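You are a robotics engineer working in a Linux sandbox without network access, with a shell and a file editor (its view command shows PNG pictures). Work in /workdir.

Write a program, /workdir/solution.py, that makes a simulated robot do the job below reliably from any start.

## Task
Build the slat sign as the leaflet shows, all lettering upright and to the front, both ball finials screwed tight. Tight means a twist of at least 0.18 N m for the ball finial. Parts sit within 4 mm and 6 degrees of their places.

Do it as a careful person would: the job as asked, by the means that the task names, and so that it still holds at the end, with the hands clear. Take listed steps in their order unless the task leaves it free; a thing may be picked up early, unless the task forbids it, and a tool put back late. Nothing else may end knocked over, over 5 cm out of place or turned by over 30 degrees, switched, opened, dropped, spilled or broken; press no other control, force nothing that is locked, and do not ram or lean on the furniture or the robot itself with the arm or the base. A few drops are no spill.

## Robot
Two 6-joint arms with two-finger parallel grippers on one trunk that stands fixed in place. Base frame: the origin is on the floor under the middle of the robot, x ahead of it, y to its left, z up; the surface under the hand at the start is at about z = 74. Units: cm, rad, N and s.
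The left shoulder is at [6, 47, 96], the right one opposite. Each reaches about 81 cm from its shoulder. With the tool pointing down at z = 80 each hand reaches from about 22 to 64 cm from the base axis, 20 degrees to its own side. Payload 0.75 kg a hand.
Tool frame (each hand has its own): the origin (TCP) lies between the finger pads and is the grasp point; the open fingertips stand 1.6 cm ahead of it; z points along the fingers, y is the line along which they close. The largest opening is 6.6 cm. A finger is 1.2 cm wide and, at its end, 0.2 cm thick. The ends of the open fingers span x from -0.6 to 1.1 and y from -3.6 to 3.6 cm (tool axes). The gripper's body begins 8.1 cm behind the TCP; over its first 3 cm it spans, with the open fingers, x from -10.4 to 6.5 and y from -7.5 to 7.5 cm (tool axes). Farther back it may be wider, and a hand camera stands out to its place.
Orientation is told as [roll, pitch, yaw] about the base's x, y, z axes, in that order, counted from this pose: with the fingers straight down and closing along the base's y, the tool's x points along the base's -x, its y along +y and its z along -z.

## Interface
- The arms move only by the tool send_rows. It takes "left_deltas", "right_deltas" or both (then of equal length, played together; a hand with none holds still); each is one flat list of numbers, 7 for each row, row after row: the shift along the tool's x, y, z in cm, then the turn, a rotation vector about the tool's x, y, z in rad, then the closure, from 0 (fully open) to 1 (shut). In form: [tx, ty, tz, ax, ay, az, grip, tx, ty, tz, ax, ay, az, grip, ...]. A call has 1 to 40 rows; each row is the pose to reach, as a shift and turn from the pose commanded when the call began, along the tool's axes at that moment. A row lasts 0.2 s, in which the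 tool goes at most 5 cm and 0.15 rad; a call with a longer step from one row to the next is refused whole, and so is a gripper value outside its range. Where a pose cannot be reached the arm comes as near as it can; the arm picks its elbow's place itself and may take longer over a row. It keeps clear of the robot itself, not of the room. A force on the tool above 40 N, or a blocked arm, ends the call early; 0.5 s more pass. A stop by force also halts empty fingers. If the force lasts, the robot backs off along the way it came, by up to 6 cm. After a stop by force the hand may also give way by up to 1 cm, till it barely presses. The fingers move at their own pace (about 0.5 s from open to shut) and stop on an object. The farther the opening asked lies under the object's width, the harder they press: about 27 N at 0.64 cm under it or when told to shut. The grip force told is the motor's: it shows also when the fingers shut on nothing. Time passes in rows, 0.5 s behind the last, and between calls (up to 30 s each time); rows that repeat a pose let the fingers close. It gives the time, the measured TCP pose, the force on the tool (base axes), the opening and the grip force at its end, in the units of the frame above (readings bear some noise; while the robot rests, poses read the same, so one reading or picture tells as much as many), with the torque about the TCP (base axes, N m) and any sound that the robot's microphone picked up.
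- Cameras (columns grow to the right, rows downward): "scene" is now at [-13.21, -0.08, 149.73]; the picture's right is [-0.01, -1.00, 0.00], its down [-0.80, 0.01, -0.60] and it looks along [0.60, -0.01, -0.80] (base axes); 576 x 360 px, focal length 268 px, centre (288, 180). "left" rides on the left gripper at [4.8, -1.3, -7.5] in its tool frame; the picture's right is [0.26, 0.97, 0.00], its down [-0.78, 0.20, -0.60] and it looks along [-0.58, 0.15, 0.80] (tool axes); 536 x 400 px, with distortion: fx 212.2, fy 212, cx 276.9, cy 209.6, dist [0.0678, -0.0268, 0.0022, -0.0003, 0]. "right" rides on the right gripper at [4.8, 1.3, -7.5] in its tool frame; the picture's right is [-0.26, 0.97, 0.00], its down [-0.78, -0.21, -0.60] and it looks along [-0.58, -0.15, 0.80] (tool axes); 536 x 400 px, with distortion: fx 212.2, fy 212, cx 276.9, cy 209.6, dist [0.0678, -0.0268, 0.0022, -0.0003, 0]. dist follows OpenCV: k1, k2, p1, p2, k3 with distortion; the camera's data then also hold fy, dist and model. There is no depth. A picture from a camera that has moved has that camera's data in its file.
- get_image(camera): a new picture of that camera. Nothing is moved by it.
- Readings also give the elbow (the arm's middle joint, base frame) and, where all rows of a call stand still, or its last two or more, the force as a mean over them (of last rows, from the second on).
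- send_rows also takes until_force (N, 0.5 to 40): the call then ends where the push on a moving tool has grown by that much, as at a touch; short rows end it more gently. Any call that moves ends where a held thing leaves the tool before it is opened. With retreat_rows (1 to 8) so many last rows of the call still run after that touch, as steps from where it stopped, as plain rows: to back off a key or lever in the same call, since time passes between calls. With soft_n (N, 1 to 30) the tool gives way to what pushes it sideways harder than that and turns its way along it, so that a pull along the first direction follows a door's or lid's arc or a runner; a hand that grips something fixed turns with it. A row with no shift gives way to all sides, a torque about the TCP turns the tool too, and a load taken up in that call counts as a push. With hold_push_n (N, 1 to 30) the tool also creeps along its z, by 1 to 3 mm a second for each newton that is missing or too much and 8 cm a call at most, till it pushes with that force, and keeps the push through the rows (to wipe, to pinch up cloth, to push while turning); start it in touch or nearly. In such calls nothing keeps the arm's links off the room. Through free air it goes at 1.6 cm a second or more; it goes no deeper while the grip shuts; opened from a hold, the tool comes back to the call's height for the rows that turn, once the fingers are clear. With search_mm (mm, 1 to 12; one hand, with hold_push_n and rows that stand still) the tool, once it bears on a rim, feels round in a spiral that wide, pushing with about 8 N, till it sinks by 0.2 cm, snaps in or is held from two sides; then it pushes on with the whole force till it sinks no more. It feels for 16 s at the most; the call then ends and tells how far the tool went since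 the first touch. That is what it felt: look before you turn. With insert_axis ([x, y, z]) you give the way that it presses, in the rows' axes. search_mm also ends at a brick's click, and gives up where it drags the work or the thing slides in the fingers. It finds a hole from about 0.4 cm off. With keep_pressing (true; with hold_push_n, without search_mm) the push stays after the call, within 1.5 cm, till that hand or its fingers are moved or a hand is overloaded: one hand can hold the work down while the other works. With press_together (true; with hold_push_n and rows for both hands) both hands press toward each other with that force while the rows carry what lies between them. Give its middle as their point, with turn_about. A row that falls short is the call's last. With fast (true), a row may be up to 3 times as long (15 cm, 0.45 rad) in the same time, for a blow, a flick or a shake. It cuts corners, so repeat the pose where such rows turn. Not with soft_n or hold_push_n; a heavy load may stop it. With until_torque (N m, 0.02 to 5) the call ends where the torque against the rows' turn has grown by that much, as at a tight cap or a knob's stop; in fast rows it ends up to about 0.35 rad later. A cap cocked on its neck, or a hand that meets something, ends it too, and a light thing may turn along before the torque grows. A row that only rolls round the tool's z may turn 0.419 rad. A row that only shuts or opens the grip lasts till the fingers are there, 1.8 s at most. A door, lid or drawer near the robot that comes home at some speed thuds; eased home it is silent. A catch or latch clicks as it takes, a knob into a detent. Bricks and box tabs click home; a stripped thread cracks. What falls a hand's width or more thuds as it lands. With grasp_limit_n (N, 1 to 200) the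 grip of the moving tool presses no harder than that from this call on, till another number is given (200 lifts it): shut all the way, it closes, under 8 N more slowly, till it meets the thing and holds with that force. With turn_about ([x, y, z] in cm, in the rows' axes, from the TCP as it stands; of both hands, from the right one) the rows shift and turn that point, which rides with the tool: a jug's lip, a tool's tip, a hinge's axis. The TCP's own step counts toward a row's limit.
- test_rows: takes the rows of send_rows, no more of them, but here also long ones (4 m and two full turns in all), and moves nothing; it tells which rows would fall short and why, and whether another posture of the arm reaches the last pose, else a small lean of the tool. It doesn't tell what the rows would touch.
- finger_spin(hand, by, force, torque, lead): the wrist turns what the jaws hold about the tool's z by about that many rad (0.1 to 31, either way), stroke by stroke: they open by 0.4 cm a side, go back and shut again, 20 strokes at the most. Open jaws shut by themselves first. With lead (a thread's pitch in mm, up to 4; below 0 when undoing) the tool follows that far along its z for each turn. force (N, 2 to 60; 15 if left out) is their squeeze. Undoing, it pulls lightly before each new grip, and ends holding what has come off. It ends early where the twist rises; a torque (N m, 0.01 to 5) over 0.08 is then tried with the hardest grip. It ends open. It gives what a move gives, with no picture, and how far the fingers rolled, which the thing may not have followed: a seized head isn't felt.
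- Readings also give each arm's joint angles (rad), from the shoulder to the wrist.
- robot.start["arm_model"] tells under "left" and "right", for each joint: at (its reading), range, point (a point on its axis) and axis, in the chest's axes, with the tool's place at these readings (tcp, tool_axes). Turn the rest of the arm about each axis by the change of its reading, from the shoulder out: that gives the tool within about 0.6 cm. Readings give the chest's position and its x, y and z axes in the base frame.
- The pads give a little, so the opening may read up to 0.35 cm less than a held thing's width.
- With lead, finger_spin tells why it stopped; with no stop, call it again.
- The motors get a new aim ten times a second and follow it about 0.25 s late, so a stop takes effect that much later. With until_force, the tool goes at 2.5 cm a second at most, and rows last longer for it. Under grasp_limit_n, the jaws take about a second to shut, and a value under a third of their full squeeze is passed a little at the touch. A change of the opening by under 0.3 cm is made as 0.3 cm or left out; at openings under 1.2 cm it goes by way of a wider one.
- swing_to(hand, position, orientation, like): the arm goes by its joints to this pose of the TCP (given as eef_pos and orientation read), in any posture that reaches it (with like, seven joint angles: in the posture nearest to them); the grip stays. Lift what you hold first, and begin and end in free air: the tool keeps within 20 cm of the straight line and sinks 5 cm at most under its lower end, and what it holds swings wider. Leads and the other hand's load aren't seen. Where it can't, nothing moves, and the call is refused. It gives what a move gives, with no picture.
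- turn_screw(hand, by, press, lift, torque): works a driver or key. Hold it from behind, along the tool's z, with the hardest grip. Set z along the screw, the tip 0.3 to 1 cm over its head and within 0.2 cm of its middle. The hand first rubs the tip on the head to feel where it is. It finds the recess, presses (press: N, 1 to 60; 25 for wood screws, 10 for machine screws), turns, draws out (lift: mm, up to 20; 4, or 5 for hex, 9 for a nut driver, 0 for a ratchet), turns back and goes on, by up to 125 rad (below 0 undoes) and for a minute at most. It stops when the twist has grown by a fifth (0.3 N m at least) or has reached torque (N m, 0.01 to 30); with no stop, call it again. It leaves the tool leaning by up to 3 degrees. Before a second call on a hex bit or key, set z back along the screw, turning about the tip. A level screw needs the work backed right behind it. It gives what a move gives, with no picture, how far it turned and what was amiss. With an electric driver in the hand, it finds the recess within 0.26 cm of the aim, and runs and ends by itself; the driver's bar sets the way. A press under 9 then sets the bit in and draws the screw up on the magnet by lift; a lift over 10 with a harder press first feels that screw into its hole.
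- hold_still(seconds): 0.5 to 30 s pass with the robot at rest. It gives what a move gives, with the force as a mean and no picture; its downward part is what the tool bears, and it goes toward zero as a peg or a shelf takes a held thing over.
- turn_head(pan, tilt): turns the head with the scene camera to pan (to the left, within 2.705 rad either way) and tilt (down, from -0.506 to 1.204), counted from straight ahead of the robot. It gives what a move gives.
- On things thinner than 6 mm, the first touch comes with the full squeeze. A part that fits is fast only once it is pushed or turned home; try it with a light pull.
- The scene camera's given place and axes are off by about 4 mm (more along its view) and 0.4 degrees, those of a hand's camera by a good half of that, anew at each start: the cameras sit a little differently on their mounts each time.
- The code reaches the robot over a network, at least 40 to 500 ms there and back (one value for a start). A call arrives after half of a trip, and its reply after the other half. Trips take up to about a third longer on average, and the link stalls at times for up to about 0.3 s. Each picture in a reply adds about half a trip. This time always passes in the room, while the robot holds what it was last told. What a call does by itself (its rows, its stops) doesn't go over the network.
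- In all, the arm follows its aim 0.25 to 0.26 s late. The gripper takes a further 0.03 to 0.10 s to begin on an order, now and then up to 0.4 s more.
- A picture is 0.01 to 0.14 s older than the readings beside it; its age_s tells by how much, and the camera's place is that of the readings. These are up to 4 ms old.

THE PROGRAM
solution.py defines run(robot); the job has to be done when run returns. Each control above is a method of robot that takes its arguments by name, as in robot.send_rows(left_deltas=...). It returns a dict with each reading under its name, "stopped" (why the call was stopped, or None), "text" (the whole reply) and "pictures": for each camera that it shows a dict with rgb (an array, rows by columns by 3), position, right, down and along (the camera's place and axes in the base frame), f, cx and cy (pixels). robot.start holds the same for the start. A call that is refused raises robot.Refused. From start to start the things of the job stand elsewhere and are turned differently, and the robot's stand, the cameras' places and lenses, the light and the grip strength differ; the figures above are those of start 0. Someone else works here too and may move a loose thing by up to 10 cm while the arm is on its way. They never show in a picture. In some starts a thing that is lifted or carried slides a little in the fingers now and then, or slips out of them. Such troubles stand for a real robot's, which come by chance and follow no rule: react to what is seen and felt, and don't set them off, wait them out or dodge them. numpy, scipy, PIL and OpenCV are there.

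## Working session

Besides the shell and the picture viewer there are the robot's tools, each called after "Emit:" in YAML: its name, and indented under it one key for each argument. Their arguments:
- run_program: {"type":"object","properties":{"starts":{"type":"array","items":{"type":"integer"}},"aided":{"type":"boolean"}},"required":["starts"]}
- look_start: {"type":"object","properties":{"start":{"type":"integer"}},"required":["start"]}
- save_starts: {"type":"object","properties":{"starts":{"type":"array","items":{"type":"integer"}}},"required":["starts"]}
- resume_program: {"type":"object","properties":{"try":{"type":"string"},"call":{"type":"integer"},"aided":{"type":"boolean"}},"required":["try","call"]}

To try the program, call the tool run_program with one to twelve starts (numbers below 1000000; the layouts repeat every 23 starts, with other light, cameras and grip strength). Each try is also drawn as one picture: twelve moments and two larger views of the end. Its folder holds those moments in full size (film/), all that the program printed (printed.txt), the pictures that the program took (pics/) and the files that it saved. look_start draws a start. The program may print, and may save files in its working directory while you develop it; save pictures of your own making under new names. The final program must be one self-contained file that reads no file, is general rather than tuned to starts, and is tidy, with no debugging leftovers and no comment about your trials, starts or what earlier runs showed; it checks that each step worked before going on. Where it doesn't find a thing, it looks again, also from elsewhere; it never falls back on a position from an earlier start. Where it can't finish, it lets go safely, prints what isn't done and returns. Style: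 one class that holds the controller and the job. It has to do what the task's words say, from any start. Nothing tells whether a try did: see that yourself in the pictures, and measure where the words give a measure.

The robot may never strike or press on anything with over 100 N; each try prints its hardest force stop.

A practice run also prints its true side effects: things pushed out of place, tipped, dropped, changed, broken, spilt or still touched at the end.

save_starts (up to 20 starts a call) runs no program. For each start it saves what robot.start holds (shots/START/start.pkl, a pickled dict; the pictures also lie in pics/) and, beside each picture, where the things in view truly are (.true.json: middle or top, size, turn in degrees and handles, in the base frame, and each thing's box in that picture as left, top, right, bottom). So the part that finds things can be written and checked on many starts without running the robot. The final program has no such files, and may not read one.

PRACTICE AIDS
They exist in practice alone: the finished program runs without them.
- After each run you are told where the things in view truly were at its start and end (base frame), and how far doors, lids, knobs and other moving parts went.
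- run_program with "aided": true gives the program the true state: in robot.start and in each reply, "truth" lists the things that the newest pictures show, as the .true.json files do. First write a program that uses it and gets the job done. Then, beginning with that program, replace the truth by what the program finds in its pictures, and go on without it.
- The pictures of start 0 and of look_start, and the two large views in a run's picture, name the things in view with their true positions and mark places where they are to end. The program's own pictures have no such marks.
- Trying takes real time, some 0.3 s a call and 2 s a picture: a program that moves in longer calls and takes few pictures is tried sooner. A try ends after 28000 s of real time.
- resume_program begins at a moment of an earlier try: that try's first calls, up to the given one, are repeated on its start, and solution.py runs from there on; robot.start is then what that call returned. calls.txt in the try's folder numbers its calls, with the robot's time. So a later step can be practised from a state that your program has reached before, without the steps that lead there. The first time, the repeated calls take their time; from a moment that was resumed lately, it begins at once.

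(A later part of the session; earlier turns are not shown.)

```bash
cd /workdir && ls -la . src tools tmp | head -120 && wc -l src/*.py
```

```text
.:
total 108
drwxr-xr-x 10 agent agent  4096 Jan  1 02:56 .
drwxr-xr-x 22 root  root   4096 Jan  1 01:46 ..
drwxr-xr-x  2 agent agent  4096 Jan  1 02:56 old
drwxr-xr-x  2 agent agent  4096 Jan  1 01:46 pics
drwxr-xr-x 41 agent agent  4096 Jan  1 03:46 runs
drwxr-xr-x 28 agent agent  4096 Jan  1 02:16 shots
-rw-r--r--  1 agent agent 64701 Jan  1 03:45 solution.py
drwxr-xr-x  2 agent agent  4096 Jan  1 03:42 src
drwxr-xr-x  3 agent agent  4096 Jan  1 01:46 start0
drwxr-xr-x  2 agent agent  4096 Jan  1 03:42 tmp
drwxr-xr-x  2 agent agent  4096 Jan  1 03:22 tools

src:
total 84
drwxr-xr-x  2 agent agent  4096 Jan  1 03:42 .
drwxr-xr-x 10 agent agent  4096 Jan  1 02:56 ..
-rw-r--r--  1 agent agent  2219 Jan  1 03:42 00_head.py
-rw-r--r--  1 agent agent  4983 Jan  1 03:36 10_geo.py
-rw-r--r--  1 agent agent  8556 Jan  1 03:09 20_shapes.py
-rw-r--r--  1 agent agent 11326 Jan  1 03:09 30_vision.py
-rw-r--r--  1 agent agent  9241 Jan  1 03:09 40_frames.py
-rw-r--r--  1 agent agent 10956 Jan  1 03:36 45_look.py
-rw-r--r--  1 agent agent 11825 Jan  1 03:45 50_move.py
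-rw-r--r--  1 agent agent  2010 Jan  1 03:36 55_find.py

tmp:
total 9644
drwxr-xr-x  2 agent agent    4096 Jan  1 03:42 .
drwxr-xr-x 10 agent agent    4096 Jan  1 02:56 ..
-rw-r--r--  1 agent agent 1180648 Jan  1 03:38 a.png
-rw-r--r--  1 agent agent     594 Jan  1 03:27 an.py
-rw-r--r--  1 agent agent 1644055 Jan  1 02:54 b.png
-rw-r--r--  1 agent agent    5629 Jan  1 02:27 b1.pkl
-rw-r--r--  1 agent agent    3032 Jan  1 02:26 b1.py
-rw-r--r--  1 agent agent    2751 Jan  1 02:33 b2.py
-rw-r--r--  1 agent agent 3583035 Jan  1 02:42 c.png
-rw-r--r--  1 agent agent    2231 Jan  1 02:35 c1.py
-rw-r--r--  1 agent agent    1401 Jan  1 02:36 c2.py
-rw-r--r--  1 agent agent    1670 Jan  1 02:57 col.py
-rw-r--r--  1 agent agent 3294586 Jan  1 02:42 d.png
-rw-r--r--  1 agent agent    1293 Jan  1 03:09 det.py
-rw-r--r--  1 agent agent     724 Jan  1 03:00 det2.py
-rw-r--r--  1 agent agent    1688 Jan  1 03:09 dm.py
-rw-r--r--  1 agent agent     684 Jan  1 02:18 e1.py
-rw-r--r--  1 agent agent    1684 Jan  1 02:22 e2.py
-rw-r--r--  1 agent agent    1469 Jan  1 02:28 e3.py
-rw-r--r--  1 agent agent    1923 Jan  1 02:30 e4.py
-rw-r--r--  1 agent agent     522 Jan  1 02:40 e5.py
-rw-r--r--  1 agent agent    1000 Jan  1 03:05 first.py
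-rw-r--r--  1 agent agent     546 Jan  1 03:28 lay.py
-rw-r--r--  1 agent agent   33983 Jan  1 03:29 layouts.pkl
-rw-r--r--  1 agent agent    1306 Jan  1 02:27 m1.py
-rw-r--r--  1 agent agent     531 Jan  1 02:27 m2.py
-rw-r--r--  1 agent agent    1170 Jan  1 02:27 m3.py
-rw-r--r--  1 agent agent    1224 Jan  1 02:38 m4.py
-rw-r--r--  1 agent agent     487 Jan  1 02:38 m5.py
-rw-r--r--  1 agent agent    2501 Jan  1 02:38 m6.py
-rw-r--r--  1 agent agent    1149 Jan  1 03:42 reach.py
-rw-r--r--  1 agent agent    1702 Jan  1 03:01 rep.py
-rw-r--r--  1 agent agent     694 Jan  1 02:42 s1.py
-rw-r--r--  1 agent agent    1907 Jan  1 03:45 x1.py
-rw-r--r--  1 agent agent    1308 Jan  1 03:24 x2.py

tools:
total 48
drwxr-xr-x  2 agent agent 4096 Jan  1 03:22 .
drwxr-xr-x 10 agent agent 4096 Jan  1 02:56 ..
-rw-r--r--  1 agent agent 2807 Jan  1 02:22 base.py
-rw-r--r--  1 agent agent  310 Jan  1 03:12 build.py
-rw-r--r--  1 agent agent 1291 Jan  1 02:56 dev.py
-rw-r--r--  1 agent agent 3601 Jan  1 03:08 dims.py
-rw-r--r--  1 agent agent 1674 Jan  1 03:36 harness.py
-rw-r--r--  1 agent agent 1517 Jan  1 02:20 kin.py
-rw-r--r--  1 agent agent 3509 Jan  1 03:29 lib.py
-rw-r--r--  1 agent agent  790 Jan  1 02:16 mont.py
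-rw-r--r--  1 agent agent 1549 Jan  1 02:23 ov.py
-rw-r--r--  1 agent agent  494 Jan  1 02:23 showlog.py
   61 src/00_head.py
  137 src/10_geo.py
  189 src/20_shapes.py
  220 src/30_vision.py
  167 src/40_frames.py
  204 src/45_look.py
  212 src/50_move.py
   42 src/55_find.py
 1232 total
```

```bash
cd /workdir && cat src/00_head.py src/10_geo.py src/20_shapes.py
```

```text
"""Builds the slat sign with two arms.

Parts, arms and cameras are frames in one tree, with one joint Gaussian over their errors. Each
picture corrects it by laying the edges of the parts' known shapes on the edges that show. Moves
are planned in joint space against the same shapes. Units are cm, rad, N and s.
"""
import heapq
import itertools
from types import SimpleNamespace

import cv2
import numpy as np
from scipy.optimize import linear_sum_assignment
from scipy.spatial import ConvexHull
from scipy.spatial.transform import Rotation

X, Y, Z = np.eye(3)
DEG = np.pi / 180
TABLE = 74.0

# The arms.
JOINTS = [0, 1, 3, 4, 5, 6]
UPPER_ARM, FOREARM, HAND = np.array([5.95, 0, 30.0]), 30.0, 19.97
LOWEST = np.array([-2.0, -1.7, 0.33, -2.4, 0.22, -2.95])
HIGHEST = np.array([2.0, 1.19, 2.95, 2.4, 2.1, 2.95])
MASSES = np.array([0.79, 0.32, 0.41, 0.115, 0.6])
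GIVE = np.array([3, 3, 3, 12, 15, 30]) * 1e-3
STICKING = np.array([5.5, 12, 9, 2, 3, 6]) * 1e-3
WOBBLE = np.array([0.07] * 3 + [0.003] * 3)
LEVERS = np.array([45, 45, 35, 18, 20, 10])
OPEN = 6.6
FAR = 10.0
DOWN = np.diag([-1.0, 1.0, -1.0])
TIP = np.array([0.25, 0, 1.6])
LOOKOUTS = (33, 20, 99, 0, 0), (31, 10, 94, -75, 5), (44, 12, 100, -35, 25)

# The kit, and its order in the leaflet: slats from the bottom up, stars from left to right.
SLATS = ("green", "blue", "white", "yellow", "red")
STARS = ("red", "white", "blue")
FOOT_HEIGHT, POST_X, POST_HEIGHT, TENON, STUD = 3.6, 8.9, 18.6, 2.6, 2.4
SLAT_HEIGHT, SPACER_HEIGHT, RAIL_HEIGHT, STAR_PITCH = 2.9, 0.8, 1.4, 4.8

# Colours, as ranges of (brightness, red over green, blue over green), in logs against the table's.
TINTS = {
    "brown": ((-1.3, 0.0, -0.16), (-0.3, 0.28, 0.1)),
    "wood": ((-1.2, -0.05, -0.45), (0.1, 0.25, -0.075)),
    "post": ((-1.4, 0.02, -0.6), (-0.17, 0.3, -0.11)),
    "dark": ((-4, -0.5, -0.35), (-0.62, 0.25, 0.5)),
    "white": ((-0.6, -0.4, 0.05), (1.5, -0.04, 0.34)),
    "red": ((-2.2, 0.33, -0.4), (0.1, 3, 0.5)),
    "green": ((-2.2, -3, -0.45), (0.1, -0.22, 0.15)),
    "blue": ((-2.2, -2, 0.33), (0.2, 0, 3)),
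    "yellow": ((-1.4, -0.15, -3), (0.4, 0.22, -0.36)),
}


def require(condition, trouble):
    if not condition:
        raise RuntimeError(trouble)


# ---------------------------------------------------------------------------------------------
# Poses and kinematics. Most of these functions take stacks of their arguments, too.

def unit(v):
    v = np.asarray(v, float)
    return v / np.maximum(np.linalg.norm(v, axis=-1, keepdims=True), 1e-12)


def length(v):
    return np.linalg.norm(v, axis=-1)


def wrap(angle, period=2 * np.pi):
    return (angle + period / 2) % period - period / 2


def rot(vector):
    """The matrix of a rotation vector."""
    vector = np.asarray(vector, float)
    matrices = Rotation.from_rotvec(vector.reshape(-1, 3)).as_matrix()
    return matrices.reshape(vector.shape + (3,))


def pose(place=(0, 0, 0), axes=np.eye(3)):
    out = np.zeros(np.broadcast_shapes(np.shape(place)[:-1], np.shape(axes)[:-2]) + (4, 4))
    out[..., :3, :3], out[..., :3, 3], out[..., 3, 3] = axes, place, 1
    return out


def shift(x=0.0, y=0.0, z=0.0):
    return pose(np.stack(np.broadcast_arrays(x, y, z), -1))


def turn(axis, angle):
    return pose(axes=rot(np.multiply.outer(angle, axis)))


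def upright(x, y, z, yaw):
    return shift(x, y, z) @ turn(Z, yaw)


def leaning(heading, lean, spin=0.0):
    """A tool that points down, leans toward a heading and is spun about its own axis."""
    return turn(Z, heading) @ turn(Y, -np.asarray(lean)) @ pose(axes=DOWN) @ turn(Z, spin)


def inv(t):
    back = np.swapaxes(t[..., :3, :3], -1, -2)
    return pose(-(back @ t[..., :3, 3:])[..., 0], back)


def apply(t, points):
    return np.asarray(points, float) @ np.swapaxes(t[..., :3, :3], -1, -2) + (
        t[..., None, :3, 3] if t.ndim > 2 else t[:3, 3])


def twist(t):
    """The shift and the rotation vector of a pose."""
    vectors = Rotation.from_matrix(t[..., :3, :3].reshape(-1, 3, 3)).as_rotvec()
    return np.concatenate([t[..., :3, 3], vectors.reshape(t.shape[:-2] + (3,))], -1)


def untwist(v):
    v = np.asarray(v, float)
    return pose(v[..., :3], rot(v[..., 3:]))


def between(a, b, shares):
    """Poses on the straight way from one pose to another."""
    return a @ untwist(np.multiply.outer(shares, twist(inv(a) @ b)))


def screws(t):
    """How the six small motions of a frame look in the base frame."""
    axes = t[:3, :3]
    return np.block([[axes, np.cross(t[:3, 3], axes.T).T], [0 * axes, axes]])


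def yaw_of(t):
    return np.arctan2(t[..., 1, 0], t[..., 0, 0])


def grid(*ranges):
    """All combinations of these values, as one flat array for each range."""
    return [g.ravel() for g in np.meshgrid(*ranges, indexing="ij")]


def joint_axes(side):
    return np.array([-side * Z, Y, Y, -side * Z, Y, -side * Z])


def chain(side, q):
    """The frames of the six joints and of the tool, seen from the shoulder (left: side = 1)."""
    steps = 0 * Z, 0 * Z, UPPER_ARM, FOREARM * Z, 0 * Z, 0 * Z
    frames = [np.eye(4)]
    for step, axis, angle in zip(steps, joint_axes(side), np.moveaxis(q, -1, 0)):
        frames.append(frames[-1] @ pose(step, rot(np.multiply.outer(angle, axis))))
    return np.stack(frames[1:] + [frames[-1] @ shift(z=HAND)], -3)


def joints_for(side, tool):
    """The joint angles, elbow up, for a tool pose seen from the shoulder."""
    x, y, z = np.moveaxis(tool[..., :3, 3] - HAND * tool[..., :3, 2], -1, 0)
    upper, crank = length(UPPER_ARM), np.arctan2(UPPER_ARM[0], UPPER_ARM[2])
    cosine = (x * x + y * y + z * z - upper ** 2 - FOREARM ** 2) / (2 * upper * FOREARM)
    bend, swing = np.arccos(np.clip(cosine, -1, 1)), np.arctan2(y, x)
    lift = np.arctan2(np.hypot(x, y), z) - np.arctan2(np.sin(bend), upper / FOREARM + np.cos(bend))
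    m = inv(turn(Z, swing) @ turn(Y, lift + bend)) @ tool
    return np.stack([-side * swing, lift - crank, bend + crank,
                     -side * np.arctan2(m[..., 1, 2], m[..., 0, 2]),
                     np.arccos(np.clip(m[..., 2, 2], -1, 1)),
                     -side * np.arctan2(m[..., 2, 1], -m[..., 2, 0])], -1)


def leeway(q):
    """How far a posture is from the nearest limit of the range that is used; below 0 beyond it."""
    return np.minimum(q - LOWEST, HIGHEST - q).min(-1)


def joint_screws(side, frames):
    axes = np.einsum("...jab,jb->...ja", frames[..., :6, :3, :3], joint_axes(side))
    return np.concatenate([np.cross(frames[..., :6, :3, 3], axes), axes], -1)


def sag(side, q):
    """How far the arm's own weight turns each of its soft joints."""
    frames = chain(side, q)
    shoulder, elbow, wrist, tool = (frames[..., j, :3, 3] for j in (1, 2, 3, 6))
    middles = np.stack([0.3 * shoulder + 0.7 * elbow, 0.6 * elbow + 0.4 * wrist,
                        0.15 * elbow + 0.85 * wrist, 0.7 * wrist + 0.3 * tool,
                        0.53 * wrist + 0.47 * tool - frames[..., 6, :3, 0]], -2)
    weights = np.outer(MASSES, -9.81 * Z) + 0 * middles
    loads = np.concatenate([weights, np.cross(middles, weights)], -1)
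    carried = np.triu(np.ones((6, 6)))[:, 1:] @ loads
    return GIVE * (joint_screws(side, frames) * carried).sum(-1) / 100


# ---------------------------------------------------------------------------------------------
# Shapes: convex solids that hide and block, balls that fill them, and points on their edges.

def box(low, high):
    return np.array(list(itertools.product(*zip(low, high))), float)


def slab(x, y, low, high):
    """The corners of a box with these half widths."""
    return box((-x, -y, low), (x, y, high))


def edge(a, b, face, other=None, dark=(0, 0, 0), smooth=False, margin=0.12):
    """Points on an edge between two faces.

    `dark` points to its darker side, if that is known. A smooth edge shows only as an outline.
    """
    a, b = np.array(a, float), np.array(b, float)
    span = max(length(b - a) - 2 * margin, length(b - a) / 3)
    count = max(1, round(span / 0.25))
    rows = np.zeros((count, 6, 3))
    rows[:, 0] = (a + b) / 2 + np.outer((np.arange(count) + 0.5) / count - 0.5, unit(b - a) * span)
    rows[:, 1:] = (unit(b - a), unit(face), unit(face if other is None else other), dark,
                   (span / count, smooth, 0))
    return rows


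def lifted(outline, level, axis=2):
    return np.roll(np.c_[outline, np.full(len(outline), level)], axis + 1, 1)


def prism_edges(outline, low, high, axis=2, ends=(-1, 1)):
    """The edges of a counter-clockwise outline that is drawn out along an axis."""
    levels = {-1: lifted(outline, low, axis), 1: lifted(outline, high, axis)}
    along = np.eye(3)[axis]
    sides = np.roll(levels[1], -1, 0) - levels[1]
    normals = np.cross(sides, along)
    out = []
    for i, normal in enumerate(normals):
        if np.cross(normals[i - 1], normal)[axis] > 0:
            out.append(edge(levels[-1][i], levels[1][i], normals[i - 1], normal))
        out += [edge(levels[end][i], levels[end][i] + sides[i], normal, end * along) for end in ends]
    return out


def slab_edges(x, y, low, high, ends=(-1, 1)):
    return prism_edges([(-x, -y), (x, -y), (x, y), (-x, y)], low, high, ends=ends)


def ring(radius, sides, start=0.5):
    angles = (np.arange(sides) + start) * 2 * np.pi / sides
    return np.c_[np.cos(angles), np.sin(angles)] * radius


def hole_edges(x, level, width, sides=4):
    rim = lifted(ring(width / 2 / np.cos(np.pi / sides), sides), 0)
    middle = np.array([x, 0, level])
    return [edge(middle + a, middle + b, Z, dark=-unit(a + b), margin=0.12 * (sides == 4))
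            for a, b in zip(rim, np.roll(rim, -1, 0))]


def lathe(profile, sides=8):
    return np.concatenate([lifted(ring(radius, sides), level) for radius, level in profile])


def lathe_edges(profile, sides=24):
    """The outlines of a round thing, given by (radius, height) from the bottom up."""
    rims = lathe(profile, sides).reshape(-1, sides, 3)
    sideways = np.roll(rims, -1, 1) - rims
    faces = [np.tile(-Z, (sides, 1)), *np.cross(sideways[:-1], np.diff(rims, axis=0)),
             np.tile(Z, (sides, 1))]
    out = []
    for k, i in np.ndindex(len(rims), sides):
        point, above = rims[k, i], faces[k + 1]
        out.append(edge(point, point + sideways[k, i], faces[k][i], above[i], smooth=True, margin=0))
        if k + 1 < len(rims):
            out.append(edge(point, rims[k + 1, i], above[i - 1], above[i], smooth=True, margin=0))
    return out


def balls_in(points):
    """Balls (middle and radius) that fill the box round these points."""
    low, size = points.min(0), np.ptp(points, axis=0)
    counts = np.ceil(size / max(size.min(), 0.9) - 0.25).astype(int).clip(1)
    cells = np.array(list(np.ndindex(*counts))) + 0.5
    return np.c_[low + cells * size / counts, np.full(len(cells), 0.58 * (size / counts).max())]


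def planes_of(points):
    planes = ConvexHull(points).equations
    return planes[np.unique(planes.round(4), axis=0, return_index=True)[1]]


def shape(solids, edges=(), balls=None):
    points = np.concatenate(solids)
    middle = (points.min(0) + points.max(0)) / 2
    planes = [planes_of(s) for s in solids]
    return SimpleNamespace(
        planes=np.concatenate(planes), counts=[len(p) for p in planes], points=points,
        middle=middle, radius=length(points - middle).max(),
        edges=np.concatenate([np.zeros((0, 6, 3)), *edges]),
        balls=np.concatenate([balls_in(s) for s in solids]) if balls is None else np.array(balls))


def foot_shape():
    label = lifted([(0.65, -7), (3, -7), (3, 7), (0.65, 7)], -4.33, axis=1)
    rim = [edge(a, b, -Y, dark=unit((a + b) / 2 - label.mean(0)))
           for a, b in zip(label, np.roll(label, -1, 0))]
    holes = [e for x in (-POST_X, POST_X) for e in hole_edges(x, FOOT_HEIGHT, 1.6)]
    size = 11.5, 4.25, 0, FOOT_HEIGHT
    return shape([slab(*size)], slab_edges(*size) + holes + rim)


def post_shape():
    """Its origin lies where the tenon begins; the groove faces along x."""
    outline = [(-1.2, -1.2), (1.2, -1.2), (1.2, -0.45), (0.4, -0.45), (0.4, 0.45), (1.2, 0.45),
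               (1.2, 1.2), (-1.2, 1.2)]
    tenon, stud = (0.77, 0.77, -TENON, 0), [(0.25, POST_HEIGHT), (0.25, POST_HEIGHT + STUD)]
    solids = [slab(1.2, 1.2, 0, POST_HEIGHT), slab(*tenon), lathe(stud, 4)]
    return shape(solids, prism_edges(outline, 0, POST_HEIGHT) + slab_edges(*tenon, ends=(-1,))
                 + lathe_edges(stud, 12))


def block_shape(x, y, height):
    return shape([slab(x, y, 0, height)], slab_edges(x, y, 0, height))


def rail_shape():
    holes = [e for x in (-STAR_PITCH, 0, STAR_PITCH) for e in hole_edges(x, RAIL_HEIGHT, 0.88)]
    holes += [e for x in (-POST_X, POST_X) for e in hole_edges(x, RAIL_HEIGHT, 0.8, 10)]
    return shape([slab(10.6, 1.2, 0, RAIL_HEIGHT)], slab_edges(10.6, 1.2, 0, RAIL_HEIGHT) + holes)


def finial_shape():
    neck, ball = [(0.87, 0), (0.87, 1.0)], [(0.9, 1.0), (1.39, 1.65), (1.39, 2.55), (0.77, 3.2)]
    return shape([lathe(neck), lathe(ball)], lathe_edges(neck) + lathe_edges(ball),
                 balls=[(0, 0, 0.85, 0.85), (0, 0, 2, 1.4)])


def star_shape():
    """Its origin lies at the top of the hole that its peg stands in."""
    outline = ring(np.tile([[2.2], [1.1]], (5, 1)), 10, start=0) + (1.9, 0)
    rays = [outline[[i - 1, i, i + 1, (i + 5) % 10]] for i in range(0, 10, 2)]
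    peg = 0.4, 0.4, -1.1, 0.9
    solids = [np.r_[lifted(ray, -0.4, 1), lifted(ray, 0.4, 1)] for ray in rays] + [slab(*peg)]
    return shape(solids, prism_edges(outline, -0.4, 0.4, axis=1) + slab_edges(*peg, ends=(-1,)),
                 balls=balls_in(slab(2, 0.4, -1.1, 4.1)))


def rack_shape(rails, height):
    bars = [box((x - 0.45, -9.6, 0), (x + 0.45, 9.6, height)) for x in (-rails, rails)]
    return shape(bars + [slab(rails + 0.45, 9.8, 0, 0.45)])


def leaflet_shape():
    lean = turn(X, -30 * DEG)
    rim = apply(lean, lifted([(0, -21.5), (30.7, -21.5), (30.7, 21.5), (0, 21.5)], 0, axis=1))
    edges = [edge(a, b, -lean[:3, 1], dark=unit((a + b) / 2 - rim.mean(0)))
             for a, b in zip(rim, np.roll(rim, -1, 0))]
    return shape([np.r_[rim, rim + 0.5 * Y]], edges)


def finger_shape(side):
    """One finger in the tool's axes, with its pad's tip at y = 0."""
    flip = np.array([1, side, 1])
    tip = np.array([(-0.23, 0.03, 1.6), (0.73, 0.03, 1.6), (0.73, 0.19, 1.6), (-0.23, 0.19, 1.6),
                    (-2.27, 0.58, -4), (1.43, 1.85, -2), (2.0, 0.4, -2), (-1.5, 1.85, -2),
                    (-2.3, 2.3, -4.6)]) * flip
    root = np.array([(x, y, z) for y in (0.3, 2.4) for x, z in
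                     [(1.7, -2), (2.9, -3.2), (3, -4.6), (2.3, -7.6), (-2.7, -7.6), (-2.5, -4.6)]])
    pad, outer = flip * (0, -1, -0.1), flip * (0, 1, 0.46)
    edges = [edge(tip[0], tip[4], pad, (-1, 0, 0.36), X, smooth=True),
             edge(tip[2], tip[5], (1, 0, 0.2), outer, side * -Y, smooth=True),
             edge(tip[0], tip[1], pad, Z, -Z, smooth=True)]
    balls = np.array([(0, 0.15, 1.4, 0.2), (0.55, 0.15, 1.4, 0.2), (-0.15, 0.3, 0.9, 0.33),
                      (0.55, 0.3, 0.9, 0.33), (-0.3, 0.52, 0.2, 0.45), (0.6, 0.52, 0.2, 0.45),
                      (-0.5, 0.8, -0.7, 0.6), (0.65, 0.8, -0.7, 0.6), (-0.8, 1.15, -2, 0.85),
                      (1, 1.15, -2, 0.85), (-1.3, 1.4, -4, 1.15), (1.8, 1.4, -4, 1.2),
                      (-1.4, 1.4, -6.3, 1.3), (1.3, 1.4, -6.3, 1.3)]) * (1, side, 1, 1)
    return shape([tip, root * flip], edges, balls)


def hand_shape(side):
    """The gripper's body with its cameras."""
    return shape([box((-3, -7.5, -10.2), (1.7, 7.5, -7.6)), box((-3.8, -3, -21), (2.2, 3, -10)),
                  box((-10.4, -2.5, -14.2), (-4, 2.5, -9.8)),
                  box((3.6, -1.6 - 1.3 * side, -10), (6.6, 1.6 - 1.3 * side, -7.1))])
```

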